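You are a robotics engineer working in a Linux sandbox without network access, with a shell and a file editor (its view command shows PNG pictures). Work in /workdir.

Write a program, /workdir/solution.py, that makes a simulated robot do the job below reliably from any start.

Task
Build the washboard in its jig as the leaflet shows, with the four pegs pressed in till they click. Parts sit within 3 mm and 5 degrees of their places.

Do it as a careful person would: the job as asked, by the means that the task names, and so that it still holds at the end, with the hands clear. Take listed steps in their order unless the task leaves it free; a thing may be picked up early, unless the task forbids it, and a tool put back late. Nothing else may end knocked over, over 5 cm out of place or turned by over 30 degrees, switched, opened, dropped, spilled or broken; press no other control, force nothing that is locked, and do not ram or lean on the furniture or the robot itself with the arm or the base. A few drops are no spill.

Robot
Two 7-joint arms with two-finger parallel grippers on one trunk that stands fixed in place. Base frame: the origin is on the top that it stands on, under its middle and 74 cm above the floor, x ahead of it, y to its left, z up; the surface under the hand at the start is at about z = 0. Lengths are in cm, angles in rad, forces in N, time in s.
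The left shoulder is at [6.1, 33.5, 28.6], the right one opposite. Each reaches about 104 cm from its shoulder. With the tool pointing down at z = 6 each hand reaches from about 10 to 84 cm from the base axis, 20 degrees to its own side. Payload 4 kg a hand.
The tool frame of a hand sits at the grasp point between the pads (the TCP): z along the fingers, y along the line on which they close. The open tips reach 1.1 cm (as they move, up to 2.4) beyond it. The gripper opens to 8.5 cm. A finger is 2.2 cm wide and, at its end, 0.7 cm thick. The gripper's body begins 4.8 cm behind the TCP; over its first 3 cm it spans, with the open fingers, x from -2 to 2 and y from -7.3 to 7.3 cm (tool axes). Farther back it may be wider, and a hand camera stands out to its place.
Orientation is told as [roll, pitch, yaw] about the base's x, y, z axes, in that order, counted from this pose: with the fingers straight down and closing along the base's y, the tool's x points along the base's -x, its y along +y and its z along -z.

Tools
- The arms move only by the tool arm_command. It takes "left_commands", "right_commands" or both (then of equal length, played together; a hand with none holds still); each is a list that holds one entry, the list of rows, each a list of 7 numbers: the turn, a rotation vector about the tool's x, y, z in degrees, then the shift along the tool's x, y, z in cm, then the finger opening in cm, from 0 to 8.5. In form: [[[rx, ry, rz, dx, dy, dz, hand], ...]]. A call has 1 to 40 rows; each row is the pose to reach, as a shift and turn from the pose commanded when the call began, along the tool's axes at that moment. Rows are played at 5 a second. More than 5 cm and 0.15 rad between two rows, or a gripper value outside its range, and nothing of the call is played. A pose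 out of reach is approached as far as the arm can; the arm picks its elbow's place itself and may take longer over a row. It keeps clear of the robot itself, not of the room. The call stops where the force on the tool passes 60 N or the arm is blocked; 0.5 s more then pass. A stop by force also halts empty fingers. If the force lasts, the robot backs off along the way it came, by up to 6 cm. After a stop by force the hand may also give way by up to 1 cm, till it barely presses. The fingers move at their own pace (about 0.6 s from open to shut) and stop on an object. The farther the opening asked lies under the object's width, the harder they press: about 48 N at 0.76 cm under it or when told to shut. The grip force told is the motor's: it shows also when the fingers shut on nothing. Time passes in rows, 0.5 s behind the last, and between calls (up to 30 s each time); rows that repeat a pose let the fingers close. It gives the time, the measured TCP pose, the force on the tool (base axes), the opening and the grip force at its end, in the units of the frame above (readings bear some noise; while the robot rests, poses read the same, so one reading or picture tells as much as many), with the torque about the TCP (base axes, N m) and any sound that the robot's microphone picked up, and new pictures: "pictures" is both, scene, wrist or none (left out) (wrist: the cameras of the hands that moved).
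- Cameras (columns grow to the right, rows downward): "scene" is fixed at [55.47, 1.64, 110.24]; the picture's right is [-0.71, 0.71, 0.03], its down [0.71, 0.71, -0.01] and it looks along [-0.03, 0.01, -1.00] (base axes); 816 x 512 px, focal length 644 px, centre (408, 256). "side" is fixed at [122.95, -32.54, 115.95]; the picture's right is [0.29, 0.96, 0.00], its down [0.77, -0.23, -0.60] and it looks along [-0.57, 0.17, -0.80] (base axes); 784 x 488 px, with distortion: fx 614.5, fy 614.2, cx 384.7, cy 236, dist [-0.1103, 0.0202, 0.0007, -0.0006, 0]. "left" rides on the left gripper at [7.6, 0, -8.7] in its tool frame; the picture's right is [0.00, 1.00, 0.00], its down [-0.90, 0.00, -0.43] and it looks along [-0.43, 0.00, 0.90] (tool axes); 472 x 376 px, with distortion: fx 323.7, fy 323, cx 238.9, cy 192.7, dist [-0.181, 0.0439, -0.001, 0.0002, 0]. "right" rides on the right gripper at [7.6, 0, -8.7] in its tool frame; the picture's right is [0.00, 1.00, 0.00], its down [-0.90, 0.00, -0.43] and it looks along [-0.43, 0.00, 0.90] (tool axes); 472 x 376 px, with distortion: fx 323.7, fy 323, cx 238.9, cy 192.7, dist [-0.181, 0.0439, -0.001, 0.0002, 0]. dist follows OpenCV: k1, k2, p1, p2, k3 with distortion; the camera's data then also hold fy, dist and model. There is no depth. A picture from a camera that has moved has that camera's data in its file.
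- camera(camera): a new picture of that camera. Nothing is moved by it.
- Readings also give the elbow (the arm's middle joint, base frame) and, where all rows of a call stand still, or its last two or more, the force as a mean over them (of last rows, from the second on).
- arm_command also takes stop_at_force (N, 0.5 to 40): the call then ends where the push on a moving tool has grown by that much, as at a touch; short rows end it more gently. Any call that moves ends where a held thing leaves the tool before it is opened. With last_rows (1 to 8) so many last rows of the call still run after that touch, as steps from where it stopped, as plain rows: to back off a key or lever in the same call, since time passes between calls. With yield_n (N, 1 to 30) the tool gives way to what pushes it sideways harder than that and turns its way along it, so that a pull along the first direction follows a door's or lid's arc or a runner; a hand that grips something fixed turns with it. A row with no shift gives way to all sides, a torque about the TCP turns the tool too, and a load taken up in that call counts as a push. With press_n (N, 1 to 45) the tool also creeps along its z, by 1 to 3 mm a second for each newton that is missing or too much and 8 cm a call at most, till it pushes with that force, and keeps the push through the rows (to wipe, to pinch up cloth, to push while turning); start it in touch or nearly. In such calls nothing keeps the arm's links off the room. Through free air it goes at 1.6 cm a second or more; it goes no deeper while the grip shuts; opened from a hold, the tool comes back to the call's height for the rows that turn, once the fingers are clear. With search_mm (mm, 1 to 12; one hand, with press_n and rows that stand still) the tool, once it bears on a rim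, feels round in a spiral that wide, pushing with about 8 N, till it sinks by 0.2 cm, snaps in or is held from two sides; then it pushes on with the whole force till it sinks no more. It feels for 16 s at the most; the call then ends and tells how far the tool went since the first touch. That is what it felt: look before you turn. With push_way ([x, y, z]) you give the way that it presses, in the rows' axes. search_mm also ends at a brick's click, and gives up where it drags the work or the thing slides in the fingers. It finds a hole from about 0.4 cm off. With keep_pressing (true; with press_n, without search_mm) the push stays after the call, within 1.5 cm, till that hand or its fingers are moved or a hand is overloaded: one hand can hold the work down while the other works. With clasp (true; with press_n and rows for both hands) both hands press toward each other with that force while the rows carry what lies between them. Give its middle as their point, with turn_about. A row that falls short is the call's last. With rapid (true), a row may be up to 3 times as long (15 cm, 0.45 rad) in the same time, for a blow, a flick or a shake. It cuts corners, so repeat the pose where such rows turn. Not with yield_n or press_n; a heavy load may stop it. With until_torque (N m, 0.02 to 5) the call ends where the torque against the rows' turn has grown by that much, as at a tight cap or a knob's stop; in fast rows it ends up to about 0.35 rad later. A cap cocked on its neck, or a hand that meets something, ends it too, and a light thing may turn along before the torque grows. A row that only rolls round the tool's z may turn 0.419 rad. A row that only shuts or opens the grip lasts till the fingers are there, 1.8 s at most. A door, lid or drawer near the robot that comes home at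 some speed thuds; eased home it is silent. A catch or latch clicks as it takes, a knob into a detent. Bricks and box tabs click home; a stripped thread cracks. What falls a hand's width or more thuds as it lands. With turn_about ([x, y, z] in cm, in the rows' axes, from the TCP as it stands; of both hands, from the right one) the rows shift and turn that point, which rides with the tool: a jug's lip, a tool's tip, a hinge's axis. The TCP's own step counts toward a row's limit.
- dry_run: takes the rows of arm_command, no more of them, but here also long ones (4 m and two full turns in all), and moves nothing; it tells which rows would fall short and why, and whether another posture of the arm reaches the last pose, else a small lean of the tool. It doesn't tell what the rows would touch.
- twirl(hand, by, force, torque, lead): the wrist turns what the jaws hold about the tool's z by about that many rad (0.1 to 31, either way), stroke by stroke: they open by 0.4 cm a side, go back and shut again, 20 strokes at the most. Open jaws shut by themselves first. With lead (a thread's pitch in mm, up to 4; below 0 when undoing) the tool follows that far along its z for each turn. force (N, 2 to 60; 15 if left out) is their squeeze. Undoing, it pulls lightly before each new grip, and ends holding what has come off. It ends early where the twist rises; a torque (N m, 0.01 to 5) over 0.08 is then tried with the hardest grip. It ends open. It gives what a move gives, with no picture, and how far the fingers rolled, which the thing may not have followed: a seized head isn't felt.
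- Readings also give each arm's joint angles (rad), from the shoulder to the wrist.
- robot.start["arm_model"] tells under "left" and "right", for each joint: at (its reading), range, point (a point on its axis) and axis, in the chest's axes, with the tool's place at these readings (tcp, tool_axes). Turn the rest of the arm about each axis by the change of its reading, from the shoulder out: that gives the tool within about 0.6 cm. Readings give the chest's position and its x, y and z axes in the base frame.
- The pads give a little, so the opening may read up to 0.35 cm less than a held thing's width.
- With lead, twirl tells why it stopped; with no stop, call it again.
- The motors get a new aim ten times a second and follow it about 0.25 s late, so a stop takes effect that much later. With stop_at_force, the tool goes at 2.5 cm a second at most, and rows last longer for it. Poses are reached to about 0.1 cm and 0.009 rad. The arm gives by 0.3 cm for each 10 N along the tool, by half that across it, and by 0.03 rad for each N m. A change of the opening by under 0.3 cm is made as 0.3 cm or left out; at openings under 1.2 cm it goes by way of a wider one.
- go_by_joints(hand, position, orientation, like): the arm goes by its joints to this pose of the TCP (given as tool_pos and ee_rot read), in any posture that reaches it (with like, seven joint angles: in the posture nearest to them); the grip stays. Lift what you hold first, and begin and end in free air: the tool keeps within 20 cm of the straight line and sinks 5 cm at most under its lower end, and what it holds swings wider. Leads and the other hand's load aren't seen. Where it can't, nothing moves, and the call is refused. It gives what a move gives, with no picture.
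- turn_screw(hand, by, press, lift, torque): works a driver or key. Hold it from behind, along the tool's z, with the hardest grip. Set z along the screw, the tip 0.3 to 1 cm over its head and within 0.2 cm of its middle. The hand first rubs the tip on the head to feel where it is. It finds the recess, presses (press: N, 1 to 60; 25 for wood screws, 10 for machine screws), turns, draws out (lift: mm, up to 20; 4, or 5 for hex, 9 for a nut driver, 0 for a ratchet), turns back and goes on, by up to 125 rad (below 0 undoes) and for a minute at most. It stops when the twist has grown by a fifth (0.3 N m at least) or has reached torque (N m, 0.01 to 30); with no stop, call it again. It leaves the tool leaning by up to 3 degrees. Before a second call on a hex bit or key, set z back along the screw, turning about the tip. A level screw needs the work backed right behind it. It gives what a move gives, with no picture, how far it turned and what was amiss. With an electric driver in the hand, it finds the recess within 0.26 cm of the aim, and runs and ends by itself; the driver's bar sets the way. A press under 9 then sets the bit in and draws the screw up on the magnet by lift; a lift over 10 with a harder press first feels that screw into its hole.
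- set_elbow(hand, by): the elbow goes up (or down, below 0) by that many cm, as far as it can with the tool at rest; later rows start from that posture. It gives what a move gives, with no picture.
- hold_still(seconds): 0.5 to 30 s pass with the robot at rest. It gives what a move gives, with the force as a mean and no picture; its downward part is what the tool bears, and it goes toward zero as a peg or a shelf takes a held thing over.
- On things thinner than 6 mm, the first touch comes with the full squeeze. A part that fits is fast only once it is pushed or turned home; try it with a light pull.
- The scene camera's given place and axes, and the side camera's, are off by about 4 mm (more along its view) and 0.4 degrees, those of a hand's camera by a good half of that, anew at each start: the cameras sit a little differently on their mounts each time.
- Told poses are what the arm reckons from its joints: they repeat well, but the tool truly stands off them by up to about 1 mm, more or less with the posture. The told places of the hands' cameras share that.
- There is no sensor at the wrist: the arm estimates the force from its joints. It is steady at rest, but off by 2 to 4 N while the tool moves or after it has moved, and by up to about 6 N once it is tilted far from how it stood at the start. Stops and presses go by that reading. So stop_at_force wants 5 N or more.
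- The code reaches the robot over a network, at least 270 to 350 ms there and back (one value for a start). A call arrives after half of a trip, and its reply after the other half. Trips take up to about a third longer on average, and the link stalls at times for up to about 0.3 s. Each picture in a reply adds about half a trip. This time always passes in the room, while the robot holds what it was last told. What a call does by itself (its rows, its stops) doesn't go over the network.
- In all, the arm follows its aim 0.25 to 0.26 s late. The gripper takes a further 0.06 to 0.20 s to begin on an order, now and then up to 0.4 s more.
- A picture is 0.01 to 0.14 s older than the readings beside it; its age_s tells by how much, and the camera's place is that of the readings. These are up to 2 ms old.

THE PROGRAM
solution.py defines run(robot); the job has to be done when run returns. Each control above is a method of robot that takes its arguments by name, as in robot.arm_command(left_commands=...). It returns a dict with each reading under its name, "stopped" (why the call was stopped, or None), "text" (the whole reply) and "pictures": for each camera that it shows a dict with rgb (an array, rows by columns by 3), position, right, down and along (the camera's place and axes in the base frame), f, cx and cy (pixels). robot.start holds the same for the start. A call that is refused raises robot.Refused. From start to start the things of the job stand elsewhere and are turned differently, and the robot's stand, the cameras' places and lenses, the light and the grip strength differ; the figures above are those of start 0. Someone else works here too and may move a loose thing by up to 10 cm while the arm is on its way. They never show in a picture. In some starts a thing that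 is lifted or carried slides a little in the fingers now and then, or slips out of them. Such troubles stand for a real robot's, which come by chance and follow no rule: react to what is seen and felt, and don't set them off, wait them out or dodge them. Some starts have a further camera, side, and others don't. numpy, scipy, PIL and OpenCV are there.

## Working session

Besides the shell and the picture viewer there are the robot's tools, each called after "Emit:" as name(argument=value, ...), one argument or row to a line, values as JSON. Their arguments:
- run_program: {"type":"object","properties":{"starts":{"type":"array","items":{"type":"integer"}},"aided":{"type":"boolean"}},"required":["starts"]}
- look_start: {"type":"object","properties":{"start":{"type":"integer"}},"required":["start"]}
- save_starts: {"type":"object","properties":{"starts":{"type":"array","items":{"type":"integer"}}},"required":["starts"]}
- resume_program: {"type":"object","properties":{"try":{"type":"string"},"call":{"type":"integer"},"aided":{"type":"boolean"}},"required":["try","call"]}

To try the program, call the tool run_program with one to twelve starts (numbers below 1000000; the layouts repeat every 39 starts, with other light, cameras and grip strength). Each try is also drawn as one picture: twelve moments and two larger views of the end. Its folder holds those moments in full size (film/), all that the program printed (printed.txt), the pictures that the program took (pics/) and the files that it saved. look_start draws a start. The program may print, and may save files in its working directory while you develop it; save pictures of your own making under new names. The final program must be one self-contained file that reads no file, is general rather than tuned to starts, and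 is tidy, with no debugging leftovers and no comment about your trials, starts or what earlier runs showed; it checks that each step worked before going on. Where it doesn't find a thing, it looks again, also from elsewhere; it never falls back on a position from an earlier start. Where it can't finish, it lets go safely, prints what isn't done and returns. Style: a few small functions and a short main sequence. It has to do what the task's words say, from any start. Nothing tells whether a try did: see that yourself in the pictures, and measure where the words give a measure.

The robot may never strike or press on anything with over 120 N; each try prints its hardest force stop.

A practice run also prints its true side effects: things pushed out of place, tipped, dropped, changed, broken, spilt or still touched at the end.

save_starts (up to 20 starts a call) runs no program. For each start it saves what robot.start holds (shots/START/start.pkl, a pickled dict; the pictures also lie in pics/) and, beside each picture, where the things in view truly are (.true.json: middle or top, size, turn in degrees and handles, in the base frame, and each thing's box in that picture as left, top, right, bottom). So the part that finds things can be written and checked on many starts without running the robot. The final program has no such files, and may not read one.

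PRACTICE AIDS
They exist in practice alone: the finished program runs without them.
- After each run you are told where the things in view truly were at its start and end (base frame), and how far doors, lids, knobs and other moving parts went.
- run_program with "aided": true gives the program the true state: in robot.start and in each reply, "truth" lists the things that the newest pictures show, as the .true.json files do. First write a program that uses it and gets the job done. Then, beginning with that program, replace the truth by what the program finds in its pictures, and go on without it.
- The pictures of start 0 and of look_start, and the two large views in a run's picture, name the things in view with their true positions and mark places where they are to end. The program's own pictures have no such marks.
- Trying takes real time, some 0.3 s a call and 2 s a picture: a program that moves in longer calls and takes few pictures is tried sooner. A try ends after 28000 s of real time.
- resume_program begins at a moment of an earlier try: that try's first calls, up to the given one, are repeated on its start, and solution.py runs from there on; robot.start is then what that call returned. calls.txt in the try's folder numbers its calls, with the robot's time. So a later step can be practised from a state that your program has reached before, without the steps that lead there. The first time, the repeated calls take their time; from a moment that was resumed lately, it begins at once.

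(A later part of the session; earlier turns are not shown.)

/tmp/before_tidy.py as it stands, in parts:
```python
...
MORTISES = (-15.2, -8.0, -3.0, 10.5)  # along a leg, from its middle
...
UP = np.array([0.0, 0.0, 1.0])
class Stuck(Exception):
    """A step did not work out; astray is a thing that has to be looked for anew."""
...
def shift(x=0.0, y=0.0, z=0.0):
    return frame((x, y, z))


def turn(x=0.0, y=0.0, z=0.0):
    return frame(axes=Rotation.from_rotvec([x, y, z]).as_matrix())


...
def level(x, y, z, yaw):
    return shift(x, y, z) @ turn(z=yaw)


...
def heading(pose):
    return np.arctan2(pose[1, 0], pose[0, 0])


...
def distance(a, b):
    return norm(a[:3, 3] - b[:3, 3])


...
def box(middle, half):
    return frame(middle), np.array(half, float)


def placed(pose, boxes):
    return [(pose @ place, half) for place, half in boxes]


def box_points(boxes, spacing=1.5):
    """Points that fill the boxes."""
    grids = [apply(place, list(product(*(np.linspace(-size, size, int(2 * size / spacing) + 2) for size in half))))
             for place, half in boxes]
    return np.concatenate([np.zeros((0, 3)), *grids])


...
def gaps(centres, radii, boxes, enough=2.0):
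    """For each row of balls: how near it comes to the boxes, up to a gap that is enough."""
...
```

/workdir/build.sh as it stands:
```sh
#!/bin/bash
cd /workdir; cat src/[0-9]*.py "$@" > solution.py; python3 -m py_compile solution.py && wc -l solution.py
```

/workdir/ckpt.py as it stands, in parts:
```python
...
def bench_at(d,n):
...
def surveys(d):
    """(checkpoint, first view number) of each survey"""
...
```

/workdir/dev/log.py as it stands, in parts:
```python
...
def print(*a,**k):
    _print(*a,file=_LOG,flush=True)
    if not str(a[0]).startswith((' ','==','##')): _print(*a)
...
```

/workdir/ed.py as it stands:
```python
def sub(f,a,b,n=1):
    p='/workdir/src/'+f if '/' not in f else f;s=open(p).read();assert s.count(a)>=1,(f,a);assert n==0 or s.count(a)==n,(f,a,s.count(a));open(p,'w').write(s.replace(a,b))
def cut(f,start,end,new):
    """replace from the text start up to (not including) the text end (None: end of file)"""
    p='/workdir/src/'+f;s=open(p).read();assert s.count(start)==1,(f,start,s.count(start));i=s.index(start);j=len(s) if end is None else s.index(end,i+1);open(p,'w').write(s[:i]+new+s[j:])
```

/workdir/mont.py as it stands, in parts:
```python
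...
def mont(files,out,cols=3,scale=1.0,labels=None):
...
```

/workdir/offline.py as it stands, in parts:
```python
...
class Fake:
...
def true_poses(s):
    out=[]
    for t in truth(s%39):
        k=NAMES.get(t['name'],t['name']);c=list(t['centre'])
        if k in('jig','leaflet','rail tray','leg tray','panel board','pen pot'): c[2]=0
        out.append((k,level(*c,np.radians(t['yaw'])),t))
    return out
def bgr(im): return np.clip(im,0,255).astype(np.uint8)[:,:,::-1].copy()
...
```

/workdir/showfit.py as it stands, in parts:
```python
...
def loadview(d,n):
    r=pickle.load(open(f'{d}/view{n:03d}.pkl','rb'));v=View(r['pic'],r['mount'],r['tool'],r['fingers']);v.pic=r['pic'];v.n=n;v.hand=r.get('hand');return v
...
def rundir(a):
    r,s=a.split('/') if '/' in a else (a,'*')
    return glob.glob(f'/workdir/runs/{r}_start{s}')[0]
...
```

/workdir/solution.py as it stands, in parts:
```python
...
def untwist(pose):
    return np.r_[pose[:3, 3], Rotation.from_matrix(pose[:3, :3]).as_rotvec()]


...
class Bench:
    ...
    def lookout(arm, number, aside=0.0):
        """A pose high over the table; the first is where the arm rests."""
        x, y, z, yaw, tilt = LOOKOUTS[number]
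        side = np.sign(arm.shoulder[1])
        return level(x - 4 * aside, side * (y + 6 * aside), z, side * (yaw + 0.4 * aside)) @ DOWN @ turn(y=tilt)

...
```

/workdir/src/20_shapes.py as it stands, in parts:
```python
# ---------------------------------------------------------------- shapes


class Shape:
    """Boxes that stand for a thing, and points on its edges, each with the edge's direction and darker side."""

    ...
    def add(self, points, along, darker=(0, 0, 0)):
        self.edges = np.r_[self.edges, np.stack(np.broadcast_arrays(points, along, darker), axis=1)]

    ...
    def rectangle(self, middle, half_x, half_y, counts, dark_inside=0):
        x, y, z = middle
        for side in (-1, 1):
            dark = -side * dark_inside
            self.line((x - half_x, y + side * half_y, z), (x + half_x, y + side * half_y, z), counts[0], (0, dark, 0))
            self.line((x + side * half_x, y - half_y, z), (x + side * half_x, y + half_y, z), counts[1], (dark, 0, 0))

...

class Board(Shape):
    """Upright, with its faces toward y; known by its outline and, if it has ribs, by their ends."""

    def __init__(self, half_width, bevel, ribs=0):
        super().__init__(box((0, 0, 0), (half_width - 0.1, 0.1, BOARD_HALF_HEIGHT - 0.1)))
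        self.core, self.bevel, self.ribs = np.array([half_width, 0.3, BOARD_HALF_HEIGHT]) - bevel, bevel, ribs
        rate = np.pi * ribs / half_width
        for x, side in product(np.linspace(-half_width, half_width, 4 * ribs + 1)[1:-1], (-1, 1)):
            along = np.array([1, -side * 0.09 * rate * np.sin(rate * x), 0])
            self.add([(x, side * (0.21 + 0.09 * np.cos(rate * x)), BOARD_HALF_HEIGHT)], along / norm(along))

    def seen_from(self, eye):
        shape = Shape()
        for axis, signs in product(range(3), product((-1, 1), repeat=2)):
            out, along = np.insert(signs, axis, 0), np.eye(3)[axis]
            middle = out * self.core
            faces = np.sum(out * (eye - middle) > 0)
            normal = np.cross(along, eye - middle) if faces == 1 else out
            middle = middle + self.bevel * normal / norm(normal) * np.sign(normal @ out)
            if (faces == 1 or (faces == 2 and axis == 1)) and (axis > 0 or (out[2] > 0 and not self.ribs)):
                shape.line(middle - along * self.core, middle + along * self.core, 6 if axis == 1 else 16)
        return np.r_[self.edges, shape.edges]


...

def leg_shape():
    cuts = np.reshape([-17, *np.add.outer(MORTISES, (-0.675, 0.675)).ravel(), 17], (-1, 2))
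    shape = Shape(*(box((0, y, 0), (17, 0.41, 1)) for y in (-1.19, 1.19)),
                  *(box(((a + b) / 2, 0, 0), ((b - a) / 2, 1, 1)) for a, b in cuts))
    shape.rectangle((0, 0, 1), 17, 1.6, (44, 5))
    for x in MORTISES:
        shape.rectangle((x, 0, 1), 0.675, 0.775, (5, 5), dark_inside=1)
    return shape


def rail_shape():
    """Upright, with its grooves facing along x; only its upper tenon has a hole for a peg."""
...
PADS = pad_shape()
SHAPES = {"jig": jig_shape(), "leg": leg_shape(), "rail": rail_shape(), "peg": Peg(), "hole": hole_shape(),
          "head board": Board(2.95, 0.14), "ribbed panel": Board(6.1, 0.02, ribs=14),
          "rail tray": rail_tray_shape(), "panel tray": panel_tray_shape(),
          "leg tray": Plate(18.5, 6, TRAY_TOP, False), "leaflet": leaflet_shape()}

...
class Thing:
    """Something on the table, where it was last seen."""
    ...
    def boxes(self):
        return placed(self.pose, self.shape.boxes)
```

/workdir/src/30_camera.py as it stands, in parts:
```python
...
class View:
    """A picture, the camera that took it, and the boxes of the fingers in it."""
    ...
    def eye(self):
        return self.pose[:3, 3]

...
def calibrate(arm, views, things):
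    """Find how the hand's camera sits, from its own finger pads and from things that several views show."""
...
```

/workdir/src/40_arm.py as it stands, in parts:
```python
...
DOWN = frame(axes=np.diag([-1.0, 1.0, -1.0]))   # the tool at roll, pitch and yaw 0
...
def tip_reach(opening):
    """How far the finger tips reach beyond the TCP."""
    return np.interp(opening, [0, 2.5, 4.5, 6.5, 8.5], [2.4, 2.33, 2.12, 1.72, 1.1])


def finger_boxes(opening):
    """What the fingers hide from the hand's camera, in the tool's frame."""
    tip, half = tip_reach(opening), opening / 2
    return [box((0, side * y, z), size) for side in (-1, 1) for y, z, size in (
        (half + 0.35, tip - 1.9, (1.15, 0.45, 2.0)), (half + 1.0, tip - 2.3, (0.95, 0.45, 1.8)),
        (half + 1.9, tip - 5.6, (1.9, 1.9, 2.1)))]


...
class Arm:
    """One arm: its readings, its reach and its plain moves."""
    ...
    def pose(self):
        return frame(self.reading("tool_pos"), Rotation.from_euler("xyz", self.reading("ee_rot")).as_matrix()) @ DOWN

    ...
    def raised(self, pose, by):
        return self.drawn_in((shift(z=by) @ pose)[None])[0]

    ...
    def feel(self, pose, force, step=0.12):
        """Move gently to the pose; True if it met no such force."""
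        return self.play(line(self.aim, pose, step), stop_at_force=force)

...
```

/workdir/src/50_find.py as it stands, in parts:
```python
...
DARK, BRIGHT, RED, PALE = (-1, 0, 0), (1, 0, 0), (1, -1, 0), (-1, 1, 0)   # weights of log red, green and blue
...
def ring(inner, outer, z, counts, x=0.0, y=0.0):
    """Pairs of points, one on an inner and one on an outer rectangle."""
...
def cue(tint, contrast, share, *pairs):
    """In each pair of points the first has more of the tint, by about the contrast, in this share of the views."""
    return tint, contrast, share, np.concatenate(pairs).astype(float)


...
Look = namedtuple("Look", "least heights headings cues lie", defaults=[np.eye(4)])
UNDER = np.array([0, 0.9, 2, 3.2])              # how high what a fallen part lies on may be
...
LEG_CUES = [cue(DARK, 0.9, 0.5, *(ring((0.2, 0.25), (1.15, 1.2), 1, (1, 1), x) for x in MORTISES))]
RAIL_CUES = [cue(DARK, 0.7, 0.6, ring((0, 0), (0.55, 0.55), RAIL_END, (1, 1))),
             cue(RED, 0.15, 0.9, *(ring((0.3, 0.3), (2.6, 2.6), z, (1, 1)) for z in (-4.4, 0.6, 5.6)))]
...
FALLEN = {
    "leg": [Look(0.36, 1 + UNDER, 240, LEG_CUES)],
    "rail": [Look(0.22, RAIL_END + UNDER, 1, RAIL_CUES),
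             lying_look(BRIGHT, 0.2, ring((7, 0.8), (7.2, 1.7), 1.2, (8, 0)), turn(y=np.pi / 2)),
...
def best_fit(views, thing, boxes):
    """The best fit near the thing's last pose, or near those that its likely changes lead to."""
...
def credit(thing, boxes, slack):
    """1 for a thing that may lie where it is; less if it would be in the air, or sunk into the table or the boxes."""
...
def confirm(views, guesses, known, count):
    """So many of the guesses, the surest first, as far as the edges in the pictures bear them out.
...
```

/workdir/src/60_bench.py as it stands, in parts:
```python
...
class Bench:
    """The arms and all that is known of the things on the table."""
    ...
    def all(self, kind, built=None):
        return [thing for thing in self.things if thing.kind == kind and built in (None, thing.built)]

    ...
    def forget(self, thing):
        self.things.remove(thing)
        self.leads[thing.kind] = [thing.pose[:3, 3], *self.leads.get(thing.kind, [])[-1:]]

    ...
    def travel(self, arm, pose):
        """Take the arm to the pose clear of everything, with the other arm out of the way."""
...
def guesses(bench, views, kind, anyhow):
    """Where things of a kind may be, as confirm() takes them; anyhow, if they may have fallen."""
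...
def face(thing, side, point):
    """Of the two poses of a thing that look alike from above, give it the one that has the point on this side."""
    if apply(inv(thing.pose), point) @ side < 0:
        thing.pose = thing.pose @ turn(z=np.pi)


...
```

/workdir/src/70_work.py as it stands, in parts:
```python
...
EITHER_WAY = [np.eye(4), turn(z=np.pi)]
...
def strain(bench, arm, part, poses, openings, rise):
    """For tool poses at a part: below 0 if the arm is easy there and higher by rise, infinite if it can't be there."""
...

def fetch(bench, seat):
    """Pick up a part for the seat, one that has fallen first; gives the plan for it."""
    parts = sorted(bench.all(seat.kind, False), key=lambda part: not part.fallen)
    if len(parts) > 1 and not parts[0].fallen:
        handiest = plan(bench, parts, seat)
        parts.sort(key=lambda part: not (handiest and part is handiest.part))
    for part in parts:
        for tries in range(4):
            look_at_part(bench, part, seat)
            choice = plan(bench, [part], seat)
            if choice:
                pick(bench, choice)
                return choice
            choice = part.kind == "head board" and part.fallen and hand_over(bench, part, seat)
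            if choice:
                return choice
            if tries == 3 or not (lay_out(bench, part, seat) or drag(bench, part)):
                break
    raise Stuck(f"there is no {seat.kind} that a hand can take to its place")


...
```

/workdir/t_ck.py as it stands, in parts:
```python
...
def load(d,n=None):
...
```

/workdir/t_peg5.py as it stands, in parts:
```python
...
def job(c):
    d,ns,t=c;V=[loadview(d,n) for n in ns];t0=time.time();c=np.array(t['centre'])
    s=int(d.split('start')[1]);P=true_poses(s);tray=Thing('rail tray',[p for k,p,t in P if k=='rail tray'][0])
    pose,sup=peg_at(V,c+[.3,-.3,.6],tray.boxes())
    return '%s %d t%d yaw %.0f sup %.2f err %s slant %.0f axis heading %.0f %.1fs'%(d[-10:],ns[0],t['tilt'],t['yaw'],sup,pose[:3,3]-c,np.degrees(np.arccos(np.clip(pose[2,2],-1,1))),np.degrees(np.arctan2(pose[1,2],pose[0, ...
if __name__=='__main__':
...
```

```bash
cd /workdir; cat > rawviews.py <<'EOF'
"""views of an unlogged run from its pics folder"""
from showfit import *
import json
from PIL import Image
CAM=None
def raw(d,call):
    f=glob.glob(f'{d}/pics/{call:03d}_*.json')[0];j=json.load(open(f));j['rgb']=np.array(Image.open(f[:-4]+'png').convert('RGB'))
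    hand=f[:-5].split('_')[-1];a=Arm(Fake(0),hand);tool=View(j).told@inv(a.camera)
    v=View(j,np.eye(4),tool,placed(tool,finger_boxes(8.5)));v.pic=j;v.hand=hand;v.n=call;return v
def calls(d,lo,hi): return sorted(c for c in {int(os.path.basename(f).split('_')[0]) for f in glob.glob(d+'/pics/*.json')} if lo<=c<=hi)
if __name__=='__main__':
    d=rundir(sys.argv[1]);C=calls(d,int(sys.argv[2]),int(sys.argv[3]));print(C)
    mont([bgr(raw(d,c).pic['rgb']) for c in C],'v/a.png',4,.8,[str(c) for c in C])
EOF
python3 rawviews.py 034/183 470 510; sed -n 62,70p runs/029_start2/log.txt | cut -c1-200; cat ckpt.py resume.sh
```

```text
[471, 473, 475, 476, 478, 488, 491, 496, 498, 500, 502, 505, 508, 510]
dev: dropping the leg at [49.95 -3.04  6.25]
  t126 l n4 [49.95 -2.99 7.86 | lean 0.0 0.0 yaw -90.1] err[0.06 0.03 0.00|-0.0 0.2 -0.1] F[-1.5, -0.5, 0.5] T[0.17, -0.22, 0.16] gap 4.72/0 q3=0.0 q7=-2.2  
  t128 l n5 [49.95 -2.97 7.86 | lean 0.0 0.0 yaw -90.1] err[0.08 0.03 0.00|-0.0 0.2 -0.1] F[-1.4, -0.5, 0.6] T[0.17, -0.21, 0.16] gap 0.00/29 q3=0.0 q7=-2.2  
the leg slipped out of the hand
  t130 l n3 [49.95 -2.97 7.86 | lean 0.0 0.0 yaw -90.1] err[0.08 0.03 0.00|-0.0 0.2 -0.1] F[-1.5, -0.5, 0.6] T[0.17, -0.22, 0.15] gap 1.20/0 q3=0.0 q7=-2.2  
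  t133 l n10 [49.86 -3.06 31.99 | lean 0.0 0.0 yaw -90.1] err[-0.01 -0.06 0.01|-0.0 0.2 -0.1] F[-0.9, 0.6, -1.0] T[0.02, -0.14, 0.1] gap 1.20/0 q3=0.0 q7=-2.2  
  t138 l n22 [41.90 35.93 40.03 | lean 0.2 -0.0 yaw -90.1] err[-0.07 -0.10 -0.03|-0.0 0.2 0.1] F[-0.3, 0.5, 0.0] T[0.04, -0.01, 0.14] gap 1.20/0 q3=0.2 q7=-1.5  
== checkpoint 58 []
#### survey
"""dev: a Bench from a checkpoint of a logged run"""
from showfit import *
import re
def bench_at(d,n):
    st=pickle.load(open(f'{d}/ck{n:03d}.pkl','rb'));s=int(d.split('start')[1]);b=Bench(Fake(s))
    vars(b).update(st.get('bench',{}))
    for k in('refuted','hints'): setattr(b,k,[Thing(*x) for x in getattr(b,k)])
    for k,x in st['things']:
        t=Thing(k,x['pose']);vars(t).update(x);b.things.append(t)
    for a,x in zip(b.arms,st['arms']):
        vars(a).update(x);a.load=None if x['load'] is None else b.things[x['load']]
    return b
def surveys(d):
    """(checkpoint, first view number) of each survey"""
    L=open(d+'/log.txt').read().split('\n');out=[]
    for i,l in enumerate(L):
        if l.startswith('#### survey'):
            ck=int(L[i-1].split()[2]);V=[]
            for m in L[i+1:]:
                if m.startswith('####'): break
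                x=re.search(r'views \[([\d, ]+)\]',m)
                if x and (v:=eval(x[1])) not in V: V.append(v)
            out.append((ck,V))
    return out
#!/bin/bash
# ./resume.sh "RUN_startS:CALL ..." [extra dev files]: builds solution.py that restores the checkpoint whose time matches, and calls RESUME(bench)
cd /workdir; L="$1"; shift
python3 - $L <<'PY'
import sys,base64,zlib
bs=[base64.b64encode(zlib.compress(open('/workdir/runs/%s/ck%03d.pkl'%(a.split(':')[0],int(a.split(':')[1])),'rb').read())).decode() for a in sys.argv[1:]]
open('/workdir/dev/_resume.py','w').write(f'''
def RESUME(bench): finish(bench)
def run(robot):
    import base64,zlib
    sts=[_pk.loads(zlib.decompress(base64.b64decode(b))) for b in {bs!r}]
    def off(st): return sum(norm(np.subtract(robot.start[a['hand']+'_tool_pos'],a['reply'][a['hand']+'_tool_pos'])) for a in st['arms'] if a['hand']+'_tool_pos' in robot.start)+0.001*abs(robot.start.get('time',0)-max(a['reply']['time'] for a in st['arms']))
    bench=restore(robot,min(sts,key=off))
    try: RESUME(bench)
    except Stuck as e: print('STUCK',e)
    except Exception as e:
        print('  '+_tb.format_exc());print('CRASH',repr(e)[:150])
''')
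PY
./build.sh dev/log.py dev/_resume.py "$@"
```

View /workdir/v/a.png

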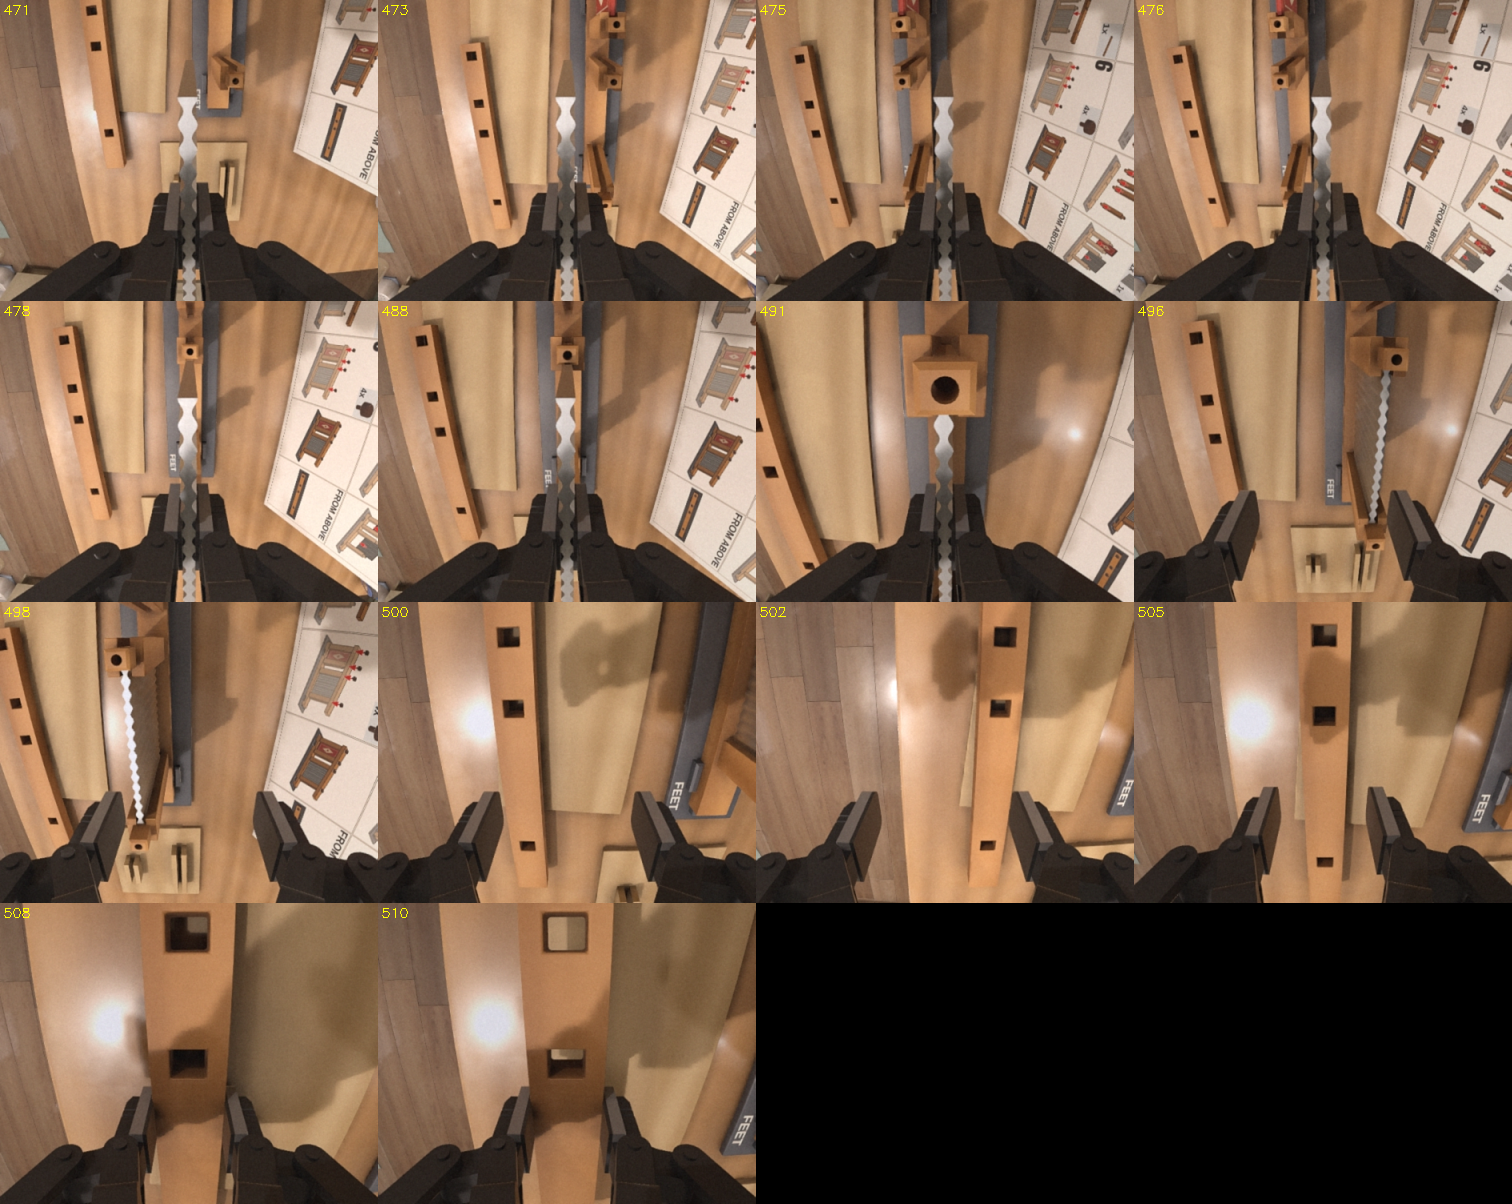

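```bash
cd /workdir; python3 rawviews.py 034/183 511 562
```

```text
[523, 528, 530, 533, 536, 541, 544, 546, 550, 553, 558, 560, 562]
```

View /workdir/v/a.png

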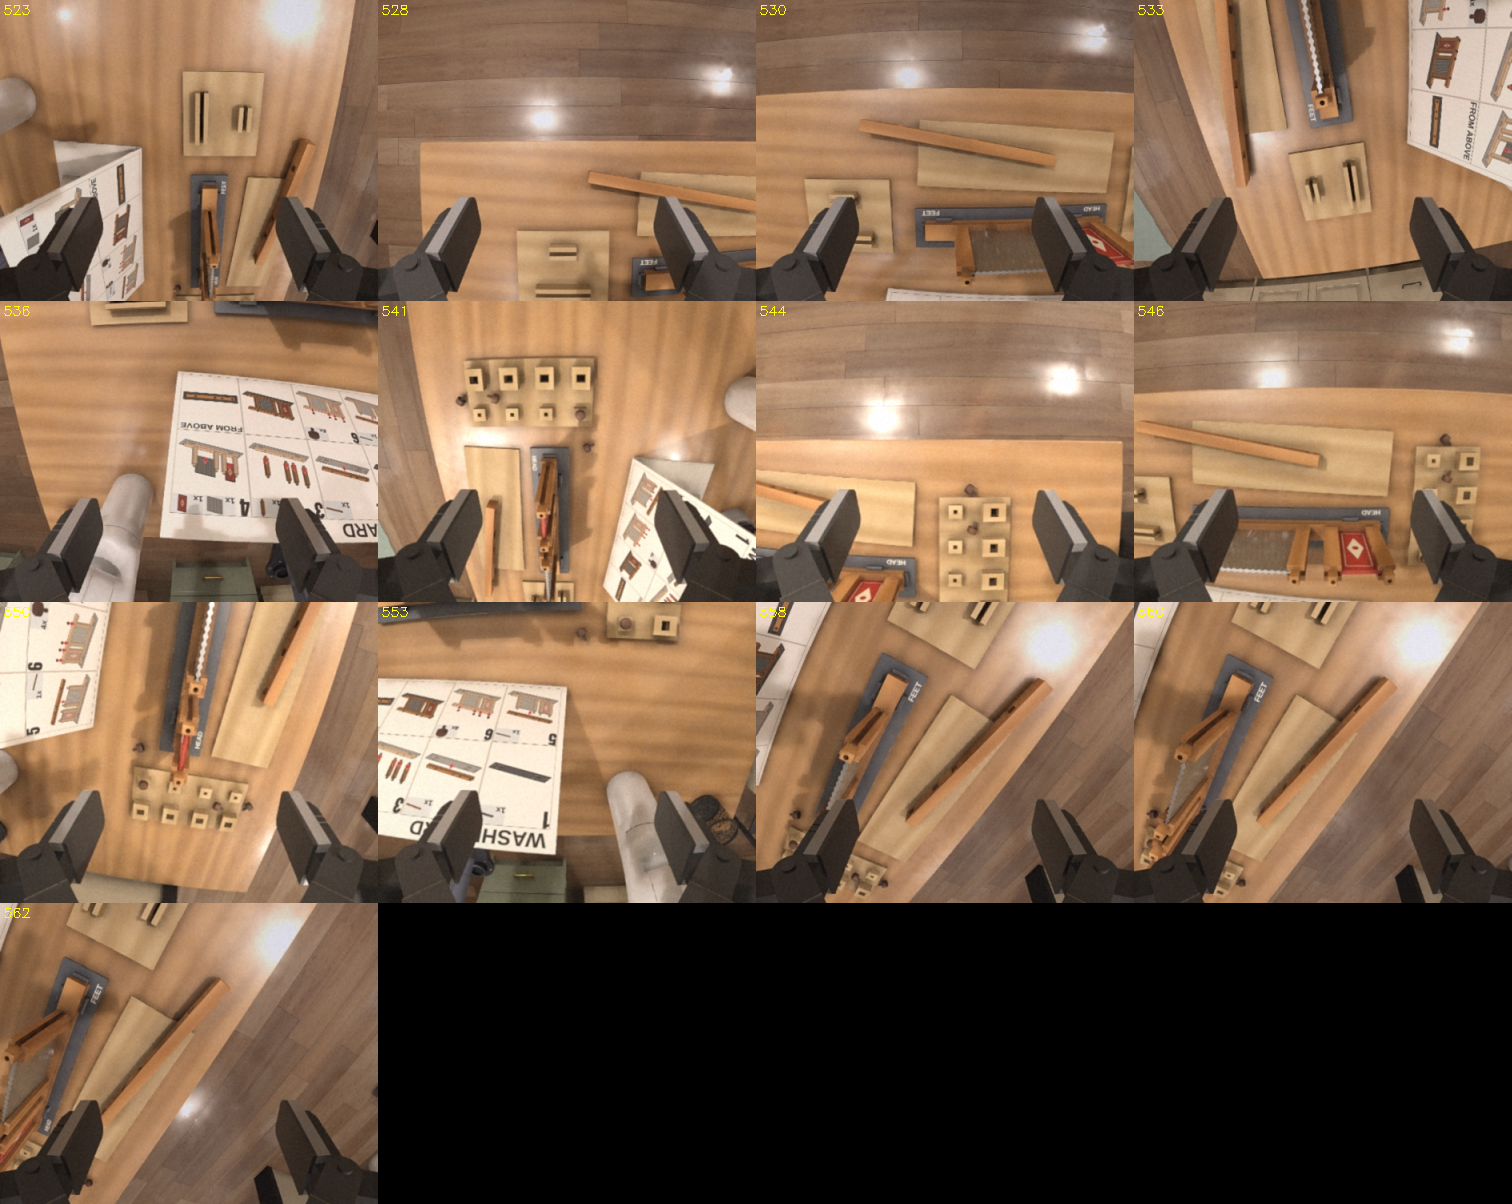

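```bash
cd /workdir; python3 - <<'EOF'
from ed import *
sub('20_shapes.py','''def leg_shape():
    cuts = np.reshape([-17, *np.add.outer(MORTISES, (-0.675, 0.675)).ravel(), 17], (-1, 2))
    shape = Shape(*(box((0, y, 0), (17, 0.41, 1)) for y in (-1.19, 1.19)),
                  *(box(((a + b) / 2, 0, 0), ((b - a) / 2, 1, 1)) for a, b in cuts))
    shape.rectangle((0, 0, 1), 17, 1.6, (44, 5))
    for x in MORTISES:
        shape.rectangle((x, 0, 1), 0.675, 0.775, (5, 5), dark_inside=1)
    return shape


''','')
sub('20_shapes.py','''class Board(Shape):
''','''class Leg(Shape):
    """Known by the outline and the mortises of its upper face or, if it stands on edge, by its narrow side."""

    def __init__(self):
        cuts = np.reshape([-17, *np.add.outer(MORTISES, (-0.675, 0.675)).ravel(), 17], (-1, 2))
        super().__init__(*(box((0, y, 0), (17, 0.41, 1)) for y in (-1.19, 1.19)),
                         *(box(((a + b) / 2, 0, 0), ((b - a) / 2, 1, 1)) for a, b in cuts))
        self.rectangle((0, 0, 1), 17, 1.6, (44, 5))
        for x in MORTISES:
            self.rectangle((x, 0, 1), 0.675, 0.775, (5, 5), dark_inside=1)
        self.narrow_side = Shape()
        self.narrow_side.rectangle((0, 0, 1.6), 17, 1, (44, 5))

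    def seen_from(self, eye):
        return self.edges if abs(eye[1]) < 1.5 * eye[2] else self.narrow_side.edges @ ON_EDGE[:3, :3]


class Board(Shape):
''')
sub('20_shapes.py','"leg": leg_shape()','"leg": Leg()')
sub('20_shapes.py','''# ---------------------------------------------------------------- shapes

''','''# ---------------------------------------------------------------- shapes

ON_EDGE = turn(x=np.pi / 2)          # a leg that stands on its narrow side

''')
sub('50_find.py','''    "leg": [Look(0.36, 1 + UNDER, 240, LEG_CUES)],
''','''    "leg": [Look(0.36, 1 + UNDER, 240, LEG_CUES), Look(0.36, 1.6 + UNDER, 240, EDGE_CUES, ON_EDGE)],
''')
sub('50_find.py','''RAIL_CUES = [cue(DARK, 0.7''','''EDGE_CUES = [cue(RED, 0.12, 0.5, ring((16.4, 0.5), (18.2, 2.2), 1.6, (12, 2)))]
RAIL_CUES = [cue(DARK, 0.7''')
EOF
cat > t_edge.py <<'EOF'
"""the finder on a leg that stands on edge"""
from ckpt import *
from rawviews import raw,calls
import offline
def truth_bench(s,things):
    b=Bench(Fake(s));b.things=things;return b
def bench183():
    T=[Thing('jig',level(46,-3,0,np.pi/2)),Thing('leg',level(46.1,-3,2,np.pi/2)),*[Thing('rail',level(46.1,y,9.5,np.pi/2)) for y in(-18.3,-11,-6.1,7.4)],Thing('head board',level(46.1,-14.7,9.5,np.pi/2)),Thing('ribbed panel',level(46.2,.6,9.5,np.pi/2))]
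    for t in T[1:]: t.built=True
    T+=[Thing('leg tray',level(59.3,-3.4,0,np.radians(87))),Thing('rail tray',level(49.5,-33,0,np.pi/2)),Thing('panel tray',level(48,29,0,np.pi/2)),Thing('leaflet',[p for k,p,_ in true_poses(183) if k=='leaflet'][0])]
    b=truth_bench(183,T);b.leads['leg']=[np.array([63.8,7.5,8])];return b
def report(b,V,tp):
    t0=time.process_time();G=guesses(b,V,'leg',True);t1=time.process_time()
    for r,t,sc in sorted(G,key=lambda g:-g[0])[:5]:
        p,sup=best_fit(V,t,b.boxes());t2=Thing('leg',p,t.fallen)
        print('   rating %.2f score %.2f sup %.2f credit %.1f -> %.2f'%(r,sc,sup,credit(t2,b.boxes(),.6),sc*sup*credit(t2,b.boxes(),.6)),t.pose[:3,3],'->',p[:3,3],'yaw %.0f'%np.degrees(heading(p)),'zz %.2f'%p[2,2])
    print('  true',tp,'cpu %.0f'%(t1-t0))
if __name__=='__main__':
    d=rundir('034/183');b=bench183()
    C=calls(d,523,760)
    for k in range(0,39,13):
        V=[raw(d,c) for c in C[k:k+13]]
        for arm in b.arms: calibrate(arm,[v for v in V if v.hand==arm.hand],b.all('jig')+b.all('rail')+b.all('leg'))
        print(C[k]);report(b,V,(62.5,7.9,2.4,79))
    d=rundir('029/2')
    for ck,Vs in surveys(d)[1:4]:
        b=bench_at(d,ck);print(ck,Vs[:3],[(t.kind,t.built) for t in b.all('leg')]);report(b,[loadview(d,n) for n in max(Vs[:3],key=len)],(51.9,-3.4,1.6))
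EOF
OMP_NUM_THREADS=1 timeout 560 python3 t_edge.py
```

```text
523
   rating 2.65 score 2.65 sup 0.92 credit 0.6 -> 1.47 [62.13  8.17  1.6 ] -> [62.52  7.83  2.36] yaw -101 zz 0.02
   rating 2.17 score 2.17 sup 0.38 credit 0.6 -> 0.49 [61.13  2.5   1.6 ] -> [61.3   2.25  0.74] yaw 80 zz 0.68
   rating 2.07 score 2.07 sup 0.32 credit 0.6 -> 0.40 [51.8  -2.83  1.6 ] -> [52.07 -2.72  1.26] yaw -108 zz -0.05
   rating 2.04 score 2.04 sup 0.36 credit 0.6 -> 0.45 [51.8  3.5  2.5] -> [52.08  3.55  1.91] yaw -95 zz 0.14
   rating 2.03 score 2.03 sup 0.41 credit 0.6 -> 0.50 [51.8  -7.17  1.6 ] -> [52.23 -6.72  1.6 ] yaw -83 zz -0.88
  true (62.5, 7.9, 2.4, 79) cpu 10
565
   rating 2.61 score 2.61 sup 0.98 credit 1.0 -> 2.55 [62.47  7.5   1.6 ] -> [62.52  7.81  2.39] yaw 79 zz -0.01
   rating 2.15 score 2.15 sup 0.15 credit 0.6 -> 0.19 [61.47  2.5   1.6 ] -> [59.91  2.22  1.26] yaw 79 zz -0.35
   rating 2.04 score 2.04 sup 0.37 credit 0.6 -> 0.46 [51.8  -7.17  1.6 ] -> [50.95 -6.57  1.07] yaw 71 zz -0.56
   rating 1.98 score 1.98 sup 0.17 credit 0.6 -> 0.20 [61.13  0.17  1.6 ] -> [60.52  0.64  1.71] yaw -98 zz 0.20
   rating 1.97 score 1.97 sup 0.35 credit 0.6 -> 0.41 [51.8  -4.83  1.6 ] -> [51.43 -4.77  0.95] yaw -83 zz -0.01
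  true (62.5, 7.9, 2.4, 79) cpu 11
606
   rating 2.65 score 2.65 sup 0.90 credit 1.0 -> 2.38 [62.13  8.17  1.6 ] -> [62.52  7.83  2.38] yaw -101 zz 0.01
   rating 2.15 score 2.15 sup 0.13 credit 1.0 -> 0.29 [61.13  3.17  2.5 ] -> [59.34  3.21  2.56] yaw -101 zz 0.19
   rating 2.05 score 2.05 sup 0.22 credit 0.6 -> 0.27 [62.8  13.17  2.5 ] -> [61.82 13.12  2.06] yaw 60 zz -0.14
   rating 2.01 score 2.01 sup 0.30 credit 0.6 -> 0.37 [60.8  0.5  2.5] -> [60.12  1.76 -0.33] yaw 83 zz -0.12
   rating 1.97 score 1.97 sup 0.36 credit 0.6 -> 0.42 [51.8  -5.83  1.6 ] -> [52.03 -7.2  -0.78] yaw -98 zz 0.10
  true (62.5, 7.9, 2.4, 79) cpu 11
58 [(16, 17, 18, 19, 20, 21, 22, 23, 24, 25), (16, 17, 18, 19, 20, 21, 22, 23, 24, 25, 26, 27, 28), (29, 30, 31, 32, 33, 34, 35, 36, 37, 38)] [('leg', False)]
   rating 2.20 score 2.20 sup 0.08 credit 1.0 -> 0.17 [45.92 -3.07  2.  ] -> [45.91 -3.24  2.26] yaw 101 zz 1.00
   rating 2.20 score 2.20 sup 0.09 credit 1.0 -> 0.20 [45.92 -3.07  2.6 ] -> [45.94 -3.07  2.31] yaw 78 zz 1.00
   rating 2.20 score 2.20 sup 0.10 credit 1.0 -> 0.22 [45.92 -3.07  3.2 ] -> [46.   -3.08  2.72] yaw 102 zz 1.00
   rating 2.07 score 2.07 sup 0.75 credit 1.0 -> 1.56 [51.28 -3.67  1.6 ] -> [51.75 -3.43  1.59] yaw -87 zz 0.04
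   rating 1.98 score 1.98 sup 0.33 credit 1.0 -> 0.66 [50.95 -1.67  3.6 ] -> [50.44 -2.55  3.35] yaw 90 zz -0.02
  true (51.9, -3.4, 1.6) cpu 10
497 [(153, 154, 155, 156, 157, 158, 159, 160, 161, 162), (163, 164, 165), (153, 154, 155, 156, 157, 158, 159, 160, 161, 162, 166, 167, 168)] [('leg', np.True_)]
   rating 1.93 score 1.93 sup 0.76 credit 1.0 -> 1.47 [51.28 -3.67  1.6 ] -> [51.72 -3.41  1.55] yaw -87 zz 0.05
   rating 1.86 score 1.86 sup 0.35 credit 1.0 -> 0.65 [51.61 -8.34  2.5 ] -> [52.   -9.12  1.57] yaw 93 zz -0.06
   rating 1.79 score 1.79 sup 0.37 credit 0.6 -> 0.40 [50.95  0.66  2.5 ] -> [49.23 -1.04  1.49] yaw 94 zz -0.23
   rating 1.78 score 1.78 sup 0.32 credit 0.6 -> 0.34 [51.61 -6.    3.6 ] -> [52.68 -5.46  3.25] yaw -95 zz -0.61
   rating 1.53 score 1.53 sup 0.30 credit 1.0 -> 0.46 [ 51.95 -12.34   1.6 ] -> [ 52.11 -11.65   1.57] yaw 93 zz -0.07
  true (51.9, -3.4, 1.6) cpu 10
710 [(227, 228, 229, 230, 231, 232, 233, 234, 235, 236), (227, 228, 229, 230, 231, 232, 233, 234, 235, 236, 237, 238, 239), (240, 241, 242, 243, 244, 245, 246, 247, 248, 249)] [('leg', np.True_)]
   rating 2.20 score 2.20 sup 0.27 credit 0.6 -> 0.36 [45.94 -3.05 17.  ] -> [46.68 -3.49 17.17] yaw 90 zz 0.95
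   rating 2.20 score 2.20 sup 0.29 credit 0.6 -> 0.38 [45.94 -3.05 17.95] -> [46.71 -3.48 17.26] yaw 90 zz 0.93
   rating 2.05 score 2.05 sup 0.66 credit 1.0 -> 1.36 [51.28 -3.    2.5 ] -> [51.96 -3.44  1.68] yaw 93 zz -0.03
   rating 1.92 score 1.92 sup 0.66 credit 1.0 -> 1.26 [51.61 -6.34  1.6 ] -> [51.96 -3.44  1.68] yaw -87 zz 0.03
   rating 1.87 score 1.87 sup 0.31 credit 0.6 -> 0.35 [51.28 -0.34  3.6 ] -> [50.85  0.13  5.06] yaw -85 zz 0.25
  true (51.9, -3.4, 1.6) cpu 10
```

```bash
cd /workdir; python3 - <<'EOF'
from ed import *
sub('70_work.py','''def fetch(bench, seat):
''','''def tip_over(bench, leg):
    """Push over a leg that stands on edge, with the shut fingers rising along its face."""
    options, upright = [], level(*leg.pose[:3, 3], heading(leg.pose))
    for arm, way, spin in product(bench.arms, EITHER_WAY, EITHER_WAY):
        tips = np.array([upright @ way @ shift(0, y, z) for y, z in ((-2.4, -0.1), (-1.8, -0.1), (0.2, 1.7))])
        poses = tips @ spin @ DOWN @ shift(z=-tip_reach(0))
        flat = box_points(placed(upright @ way @ shift(y=2.6), leg.shape.boxes))
        room = gaps(flat[None] * [1, 1, 0] + 2.2 * UP, 0, bench.boxes(leg))[0]
        options.append((strain(bench, arm, leg, poses, [0], 4).max() - room, arm, poses))
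    cost, arm, poses = min(options, key=lambda option: option[0])
    if np.isfinite(cost):
        arm.opening = 0
        bench.travel(arm, arm.raised(poses[0], 4))
        if not all(arm.feel(pose, 8, step=0.3) for pose in poses):
            print("the fingers met something beside the leg")


def fetch(bench, seat):
''')
sub('70_work.py','''    for part in parts:
        for tries in range(4):
''','''    for part in parts:
        if part.kind == "leg" and part.pose[2, 2] < 0.5:
            tip_over(bench, part)
            raise Stuck("the leg stood on edge", part)
        for tries in range(4):
''')
EOF
cat > t_edge2.py <<'EOF'
"""with the loose legs forgotten at a logged survey: is the flat leg still found, and how high does the best on-edge guess rate?"""
from ckpt import *
from multiprocessing import Pool
def job(a):
    d,k=a;S=surveys(d)
    ck,Vs=S[k];cks=sorted(int(f[-7:-4]) for f in glob.glob(d+'/ck???.pkl'));nxt=[c for c in cks if c>ck]
    if not nxt or not Vs: return ''
    b=bench_at(d,nxt[0]);loose=b.all('leg',False)
    if not loose: return ''
    V=[loadview(d,n) for n in max(Vs[:3],key=len)]
    for v in V: v.pose=v.told@b.arms[v.hand=='right'].mount
    leg=max(loose,key=lambda t:t.fallen);b.forget(leg);b.hints=[]
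    G=guesses(b,V,'leg',True);E=[(r,Thing('leg',t.pose,True),s) for r,t,s in G if t.pose[2,2]<.5]
    f=confirm(V,G,b.boxes(),1);res=[]
    for r,t,s in sorted(E,key=lambda g:-g[0])[:5]:
        p,sup=best_fit(V,t,b.boxes());res.append(s*sup*credit(Thing('leg',p,True),b.boxes(),.6))
    return '%s s%d %s found %s best on-edge %.2f'%(d[5:],k,'FALLEN' if leg.fallen else '','none' if not f else '%.2f zz %.2f'%(distance(f[0].pose,leg.pose),f[0].pose[2,2]),max(res,default=0))
if __name__=='__main__':
    J=[(d,k) for a in sys.argv[1:] for d in sorted(glob.glob('runs/'+a)) for k in range(min(2,len(surveys(d))))]
    with Pool(2) as P:
        for r in P.imap(job,J):
            if r: print(r,flush=True)
EOF
OMP_NUM_THREADS=1 timeout 570 python3 t_edge2.py '029_start1[58]' '033_start*'
```

```text
029_start15 s1  found 0.03 zz 1.00 best on-edge 0.72
029_start18 s1  found 0.01 zz 1.00 best on-edge 1.27
033_start157 s1  found 0.01 zz 1.00 best on-edge 0.97
033_start158 s1  found 0.01 zz 1.00 best on-edge 0.89
033_start160 s0  found 0.20 zz 1.00 best on-edge 1.17
033_start163 s0  found 0.26 zz 1.00 best on-edge 1.12
033_start163 s1  found 3.16 zz -0.99 best on-edge 1.87
```

```bash
cd /workdir; python3 - <<'EOF'
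from ed import *
sub('20_shapes.py','''        return self.edges if abs(eye[1]) < 1.5 * eye[2] else self.narrow_side.edges @ ON_EDGE[:3, :3]
''','''        return self.narrow_side.edges @ ON_EDGE[:3, :3] if eye[1] > 1.5 * abs(eye[2]) else self.edges
''')
sub('50_find.py','Look(0.36, 1.6 + UNDER, 240, EDGE_CUES','Look(0.4, 1.6 + UNDER, 240, EDGE_CUES')
EOF
sed -i 's/    if not nxt or not Vs: return/    Vs=Vs if k else [range(1,11)]\n    if not nxt or not Vs: return/; s/res.append(s\*sup\*credit(Thing(.leg.,p,True),b.boxes(),.6))/res.append(s*sup*credit(Thing("leg",p,True),b.boxes(),.6)*(p[2,2]<.9))/' t_edge2.py
(OMP_NUM_THREADS=1 timeout 570 python3 t_edge2.py '029_start1[58]' '033_start*' '031_start*')
```

```text
029_start15 s0  found 0.36 zz 1.00 best on-edge 1.00
029_start15 s1  found 0.03 zz 1.00 best on-edge 1.11
029_start18 s0  found 0.19 zz 1.00 best on-edge 1.15
029_start18 s1  found 0.01 zz 1.00 best on-edge 1.15
033_start157 s0  found 0.10 zz 1.00 best on-edge 0.88
033_start157 s1  found 0.01 zz 1.00 best on-edge 0.87
033_start158 s0  found 0.17 zz 1.00 best on-edge 0.92
033_start158 s1  found 0.01 zz 1.00 best on-edge 0.80
033_start159 s0  found 0.18 zz 1.00 best on-edge 0.78
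033_start160 s0  found 0.20 zz 1.00 best on-edge 1.05
033_start162 s0  found 0.11 zz 1.00 best on-edge 1.01
033_start163 s0  found 0.26 zz 1.00 best on-edge 1.15
033_start163 s1  found 0.02 zz 0.98 best on-edge 0.33
033_start164 s0  found 0.10 zz 1.00 best on-edge 1.16
033_start165 s0  found 0.04 zz 1.00 best on-edge 1.06
033_start166 s0  found 0.27 zz 1.00 best on-edge 0.81
033_start167 s0  found 0.16 zz 1.00 best on-edge 1.05
033_start171 s0  found 0.23 zz 1.00 best on-edge 0.51
033_start173 s0  found 0.09 zz 1.00 best on-edge 1.10
031_start110 s0  found 0.17 zz 1.00 best on-edge 0.57
031_start110 s1  found 0.02 zz 1.00 best on-edge 1.06
031_start111 s0  found 0.09 zz 1.00 best on-edge 0.88
031_start112 s0  found 0.19 zz 1.00 best on-edge 0.68
031_start114 s0  found 0.09 zz 1.00 best on-edge 0.81
031_start114 s1  found 0.01 zz 1.00 best on-edge 1.10
031_start115 s0  found 0.19 zz 1.00 best on-edge 0.99
031_start115 s1 FALLEN found 0.02 zz 1.00 best on-edge 1.04
031_start116 s0  found 0.21 zz 1.00 best on-edge 0.86
031_start117 s0  found 0.15 zz 1.00 best on-edge 1.03
031_start122 s0  found 0.03 zz 1.00 best on-edge 1.04
031_start130 s0  found 0.05 zz 1.00 best on-edge 1.06
031_start131 s0  found 0.40 zz 1.00 best on-edge 1.04
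031_start135 s0  found 0.14 zz 1.00 best on-edge 1.24
031_start147 s0  found 0.06 zz 1.00 best on-edge 0.89
031_start147 s1 FALLEN found 0.02 zz 1.00 best on-edge 1.09
```

```bash
cd /workdir; OMP_NUM_THREADS=1 timeout 560 python3 t_edge.py | awk '!/rating/ || $10>0.6'
```

```text
523
   rating 2.39 score 2.39 sup 0.92 credit 0.6 -> 1.32 [62.13  8.17  1.6 ] -> [62.52  7.83  2.36] yaw -101 zz 0.02
  true (62.5, 7.9, 2.4, 79) cpu 8
565
   rating 2.35 score 2.35 sup 0.98 credit 1.0 -> 2.30 [62.47  7.5   1.6 ] -> [62.55  7.81  2.4 ] yaw 79 zz 0.01
   rating 1.83 score 1.83 sup 0.62 credit 0.6 -> 0.68 [51.8  -7.17  1.6 ] -> [49.19 -6.02  0.76] yaw 90 zz -0.06
  true (62.5, 7.9, 2.4, 79) cpu 9
606
   rating 2.39 score 2.39 sup 0.90 credit 1.0 -> 2.14 [62.13  8.17  1.6 ] -> [62.52  7.83  2.38] yaw -101 zz 0.01
  true (62.5, 7.9, 2.4, 79) cpu 9
58 [(16, 17, 18, 19, 20, 21, 22, 23, 24, 25), (16, 17, 18, 19, 20, 21, 22, 23, 24, 25, 26, 27, 28), (29, 30, 31, 32, 33, 34, 35, 36, 37, 38)] [('leg', False)]
   rating 1.86 score 1.86 sup 0.75 credit 1.0 -> 1.40 [51.28 -3.67  1.6 ] -> [51.75 -3.43  1.59] yaw -87 zz 0.04
  true (51.9, -3.4, 1.6) cpu 8
497 [(153, 154, 155, 156, 157, 158, 159, 160, 161, 162), (163, 164, 165), (153, 154, 155, 156, 157, 158, 159, 160, 161, 162, 166, 167, 168)] [('leg', np.True_)]
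   rating 1.74 score 1.74 sup 0.76 credit 1.0 -> 1.33 [51.28 -3.67  1.6 ] -> [51.72 -3.41  1.55] yaw -87 zz 0.05
   rating 1.60 score 1.60 sup 0.77 credit 1.0 -> 1.23 [51.61 -6.    3.6 ] -> [51.72 -3.42  1.56] yaw -87 zz 0.05
  true (51.9, -3.4, 1.6) cpu 9
710 [(227, 228, 229, 230, 231, 232, 233, 234, 235, 236), (227, 228, 229, 230, 231, 232, 233, 234, 235, 236, 237, 238, 239), (240, 241, 242, 243, 244, 245, 246, 247, 248, 249)] [('leg', np.True_)]
   rating 1.85 score 1.85 sup 0.66 credit 1.0 -> 1.22 [51.28 -3.    2.5 ] -> [51.96 -3.44  1.68] yaw 93 zz -0.03
   rating 1.73 score 1.73 sup 0.66 credit 1.0 -> 1.14 [51.61 -6.34  1.6 ] -> [51.96 -3.44  1.68] yaw -87 zz 0.03
  true (51.9, -3.4, 1.6) cpu 8
```

```bash
cd /workdir; sed -n 460,473p runs/034_start183/calls.txt | cut -c1-100; cat > mkck183.py <<'EOF'
from t_edge import *
d=rundir('034/183');b=bench183();V=[raw(d,c) for c in calls(d,523,610)]
for arm in b.arms: calibrate(arm,[v for v in V if v.hand==arm.hand],b.all('jig')+b.all('rail')+b.all('leg'));print(untwist(arm.mount))
def strip(o): return {k:v for k,v in vars(o).items() if k not in('robot','arms','shape')}
for a in b.arms:
    a.aim=b.lookout(a,0);a.reply={'time':877,a.hand+'_tool_pos':a.aim[:3,3].tolist(),a.hand+'_ee_rot':Rotation.from_matrix((a.aim@DOWN)[:3,:3]).as_euler('xyz').tolist(),a.hand+'_finger_gap':8.5,a.hand+'_joint angles':[0]*7}
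b.hints=[Thing('leg',level(46.1,-3,17,np.pi/2))]
st=dict(things=[(t.kind,strip(t)) for t in b.things],arms=[strip(a) for a in b.arms],n=471,bench=dict(tried=[],leads=b.leads,refuted=[],hints=[(t.kind,t.pose) for t in b.hints]))
pickle.dump(st,open(d+'/ck471.pkl','wb'))
EOF
OMP_NUM_THREADS=1 python3 mkck183.py; cat > dev/exp_edge.py <<'EOF'

class _Done(Exception): pass
_pi=put_in
def put_in(bench,seat):
    part=_pi(bench,seat)
    if seat.kind=='leg': raise _Done('leg in')
    return part
EOF
./resume.sh "034_start183:471 029_start2:58" dev/exp_edge.py; grep -c "" solution.py; ls runs/029_start2/ck0*
```

```text
460 856.8 s camera
461 858.9 s arm_command
462 861.1 s arm_command
463 863.4 s arm_command
464 866.5 s arm_command
465 869.0 s arm_command
466 870.2 s set_elbow
467 872.6 s arm_command
468 873.7 s set_elbow
469 875.2 s arm_command
470 876.3 s set_elbow
471 878.5 s arm_command
472 878.9 s camera
473 881.9 s arm_command
[ 0.15 -0.11 -0.01  0.   -0.    0.  ]
[ 0.07  0.28 -0.06  0.   -0.   -0.  ]
2097 solution.py
2097
runs/029_start2/ck006.pkl
runs/029_start2/ck037.pkl
runs/029_start2/ck058.pkl
```

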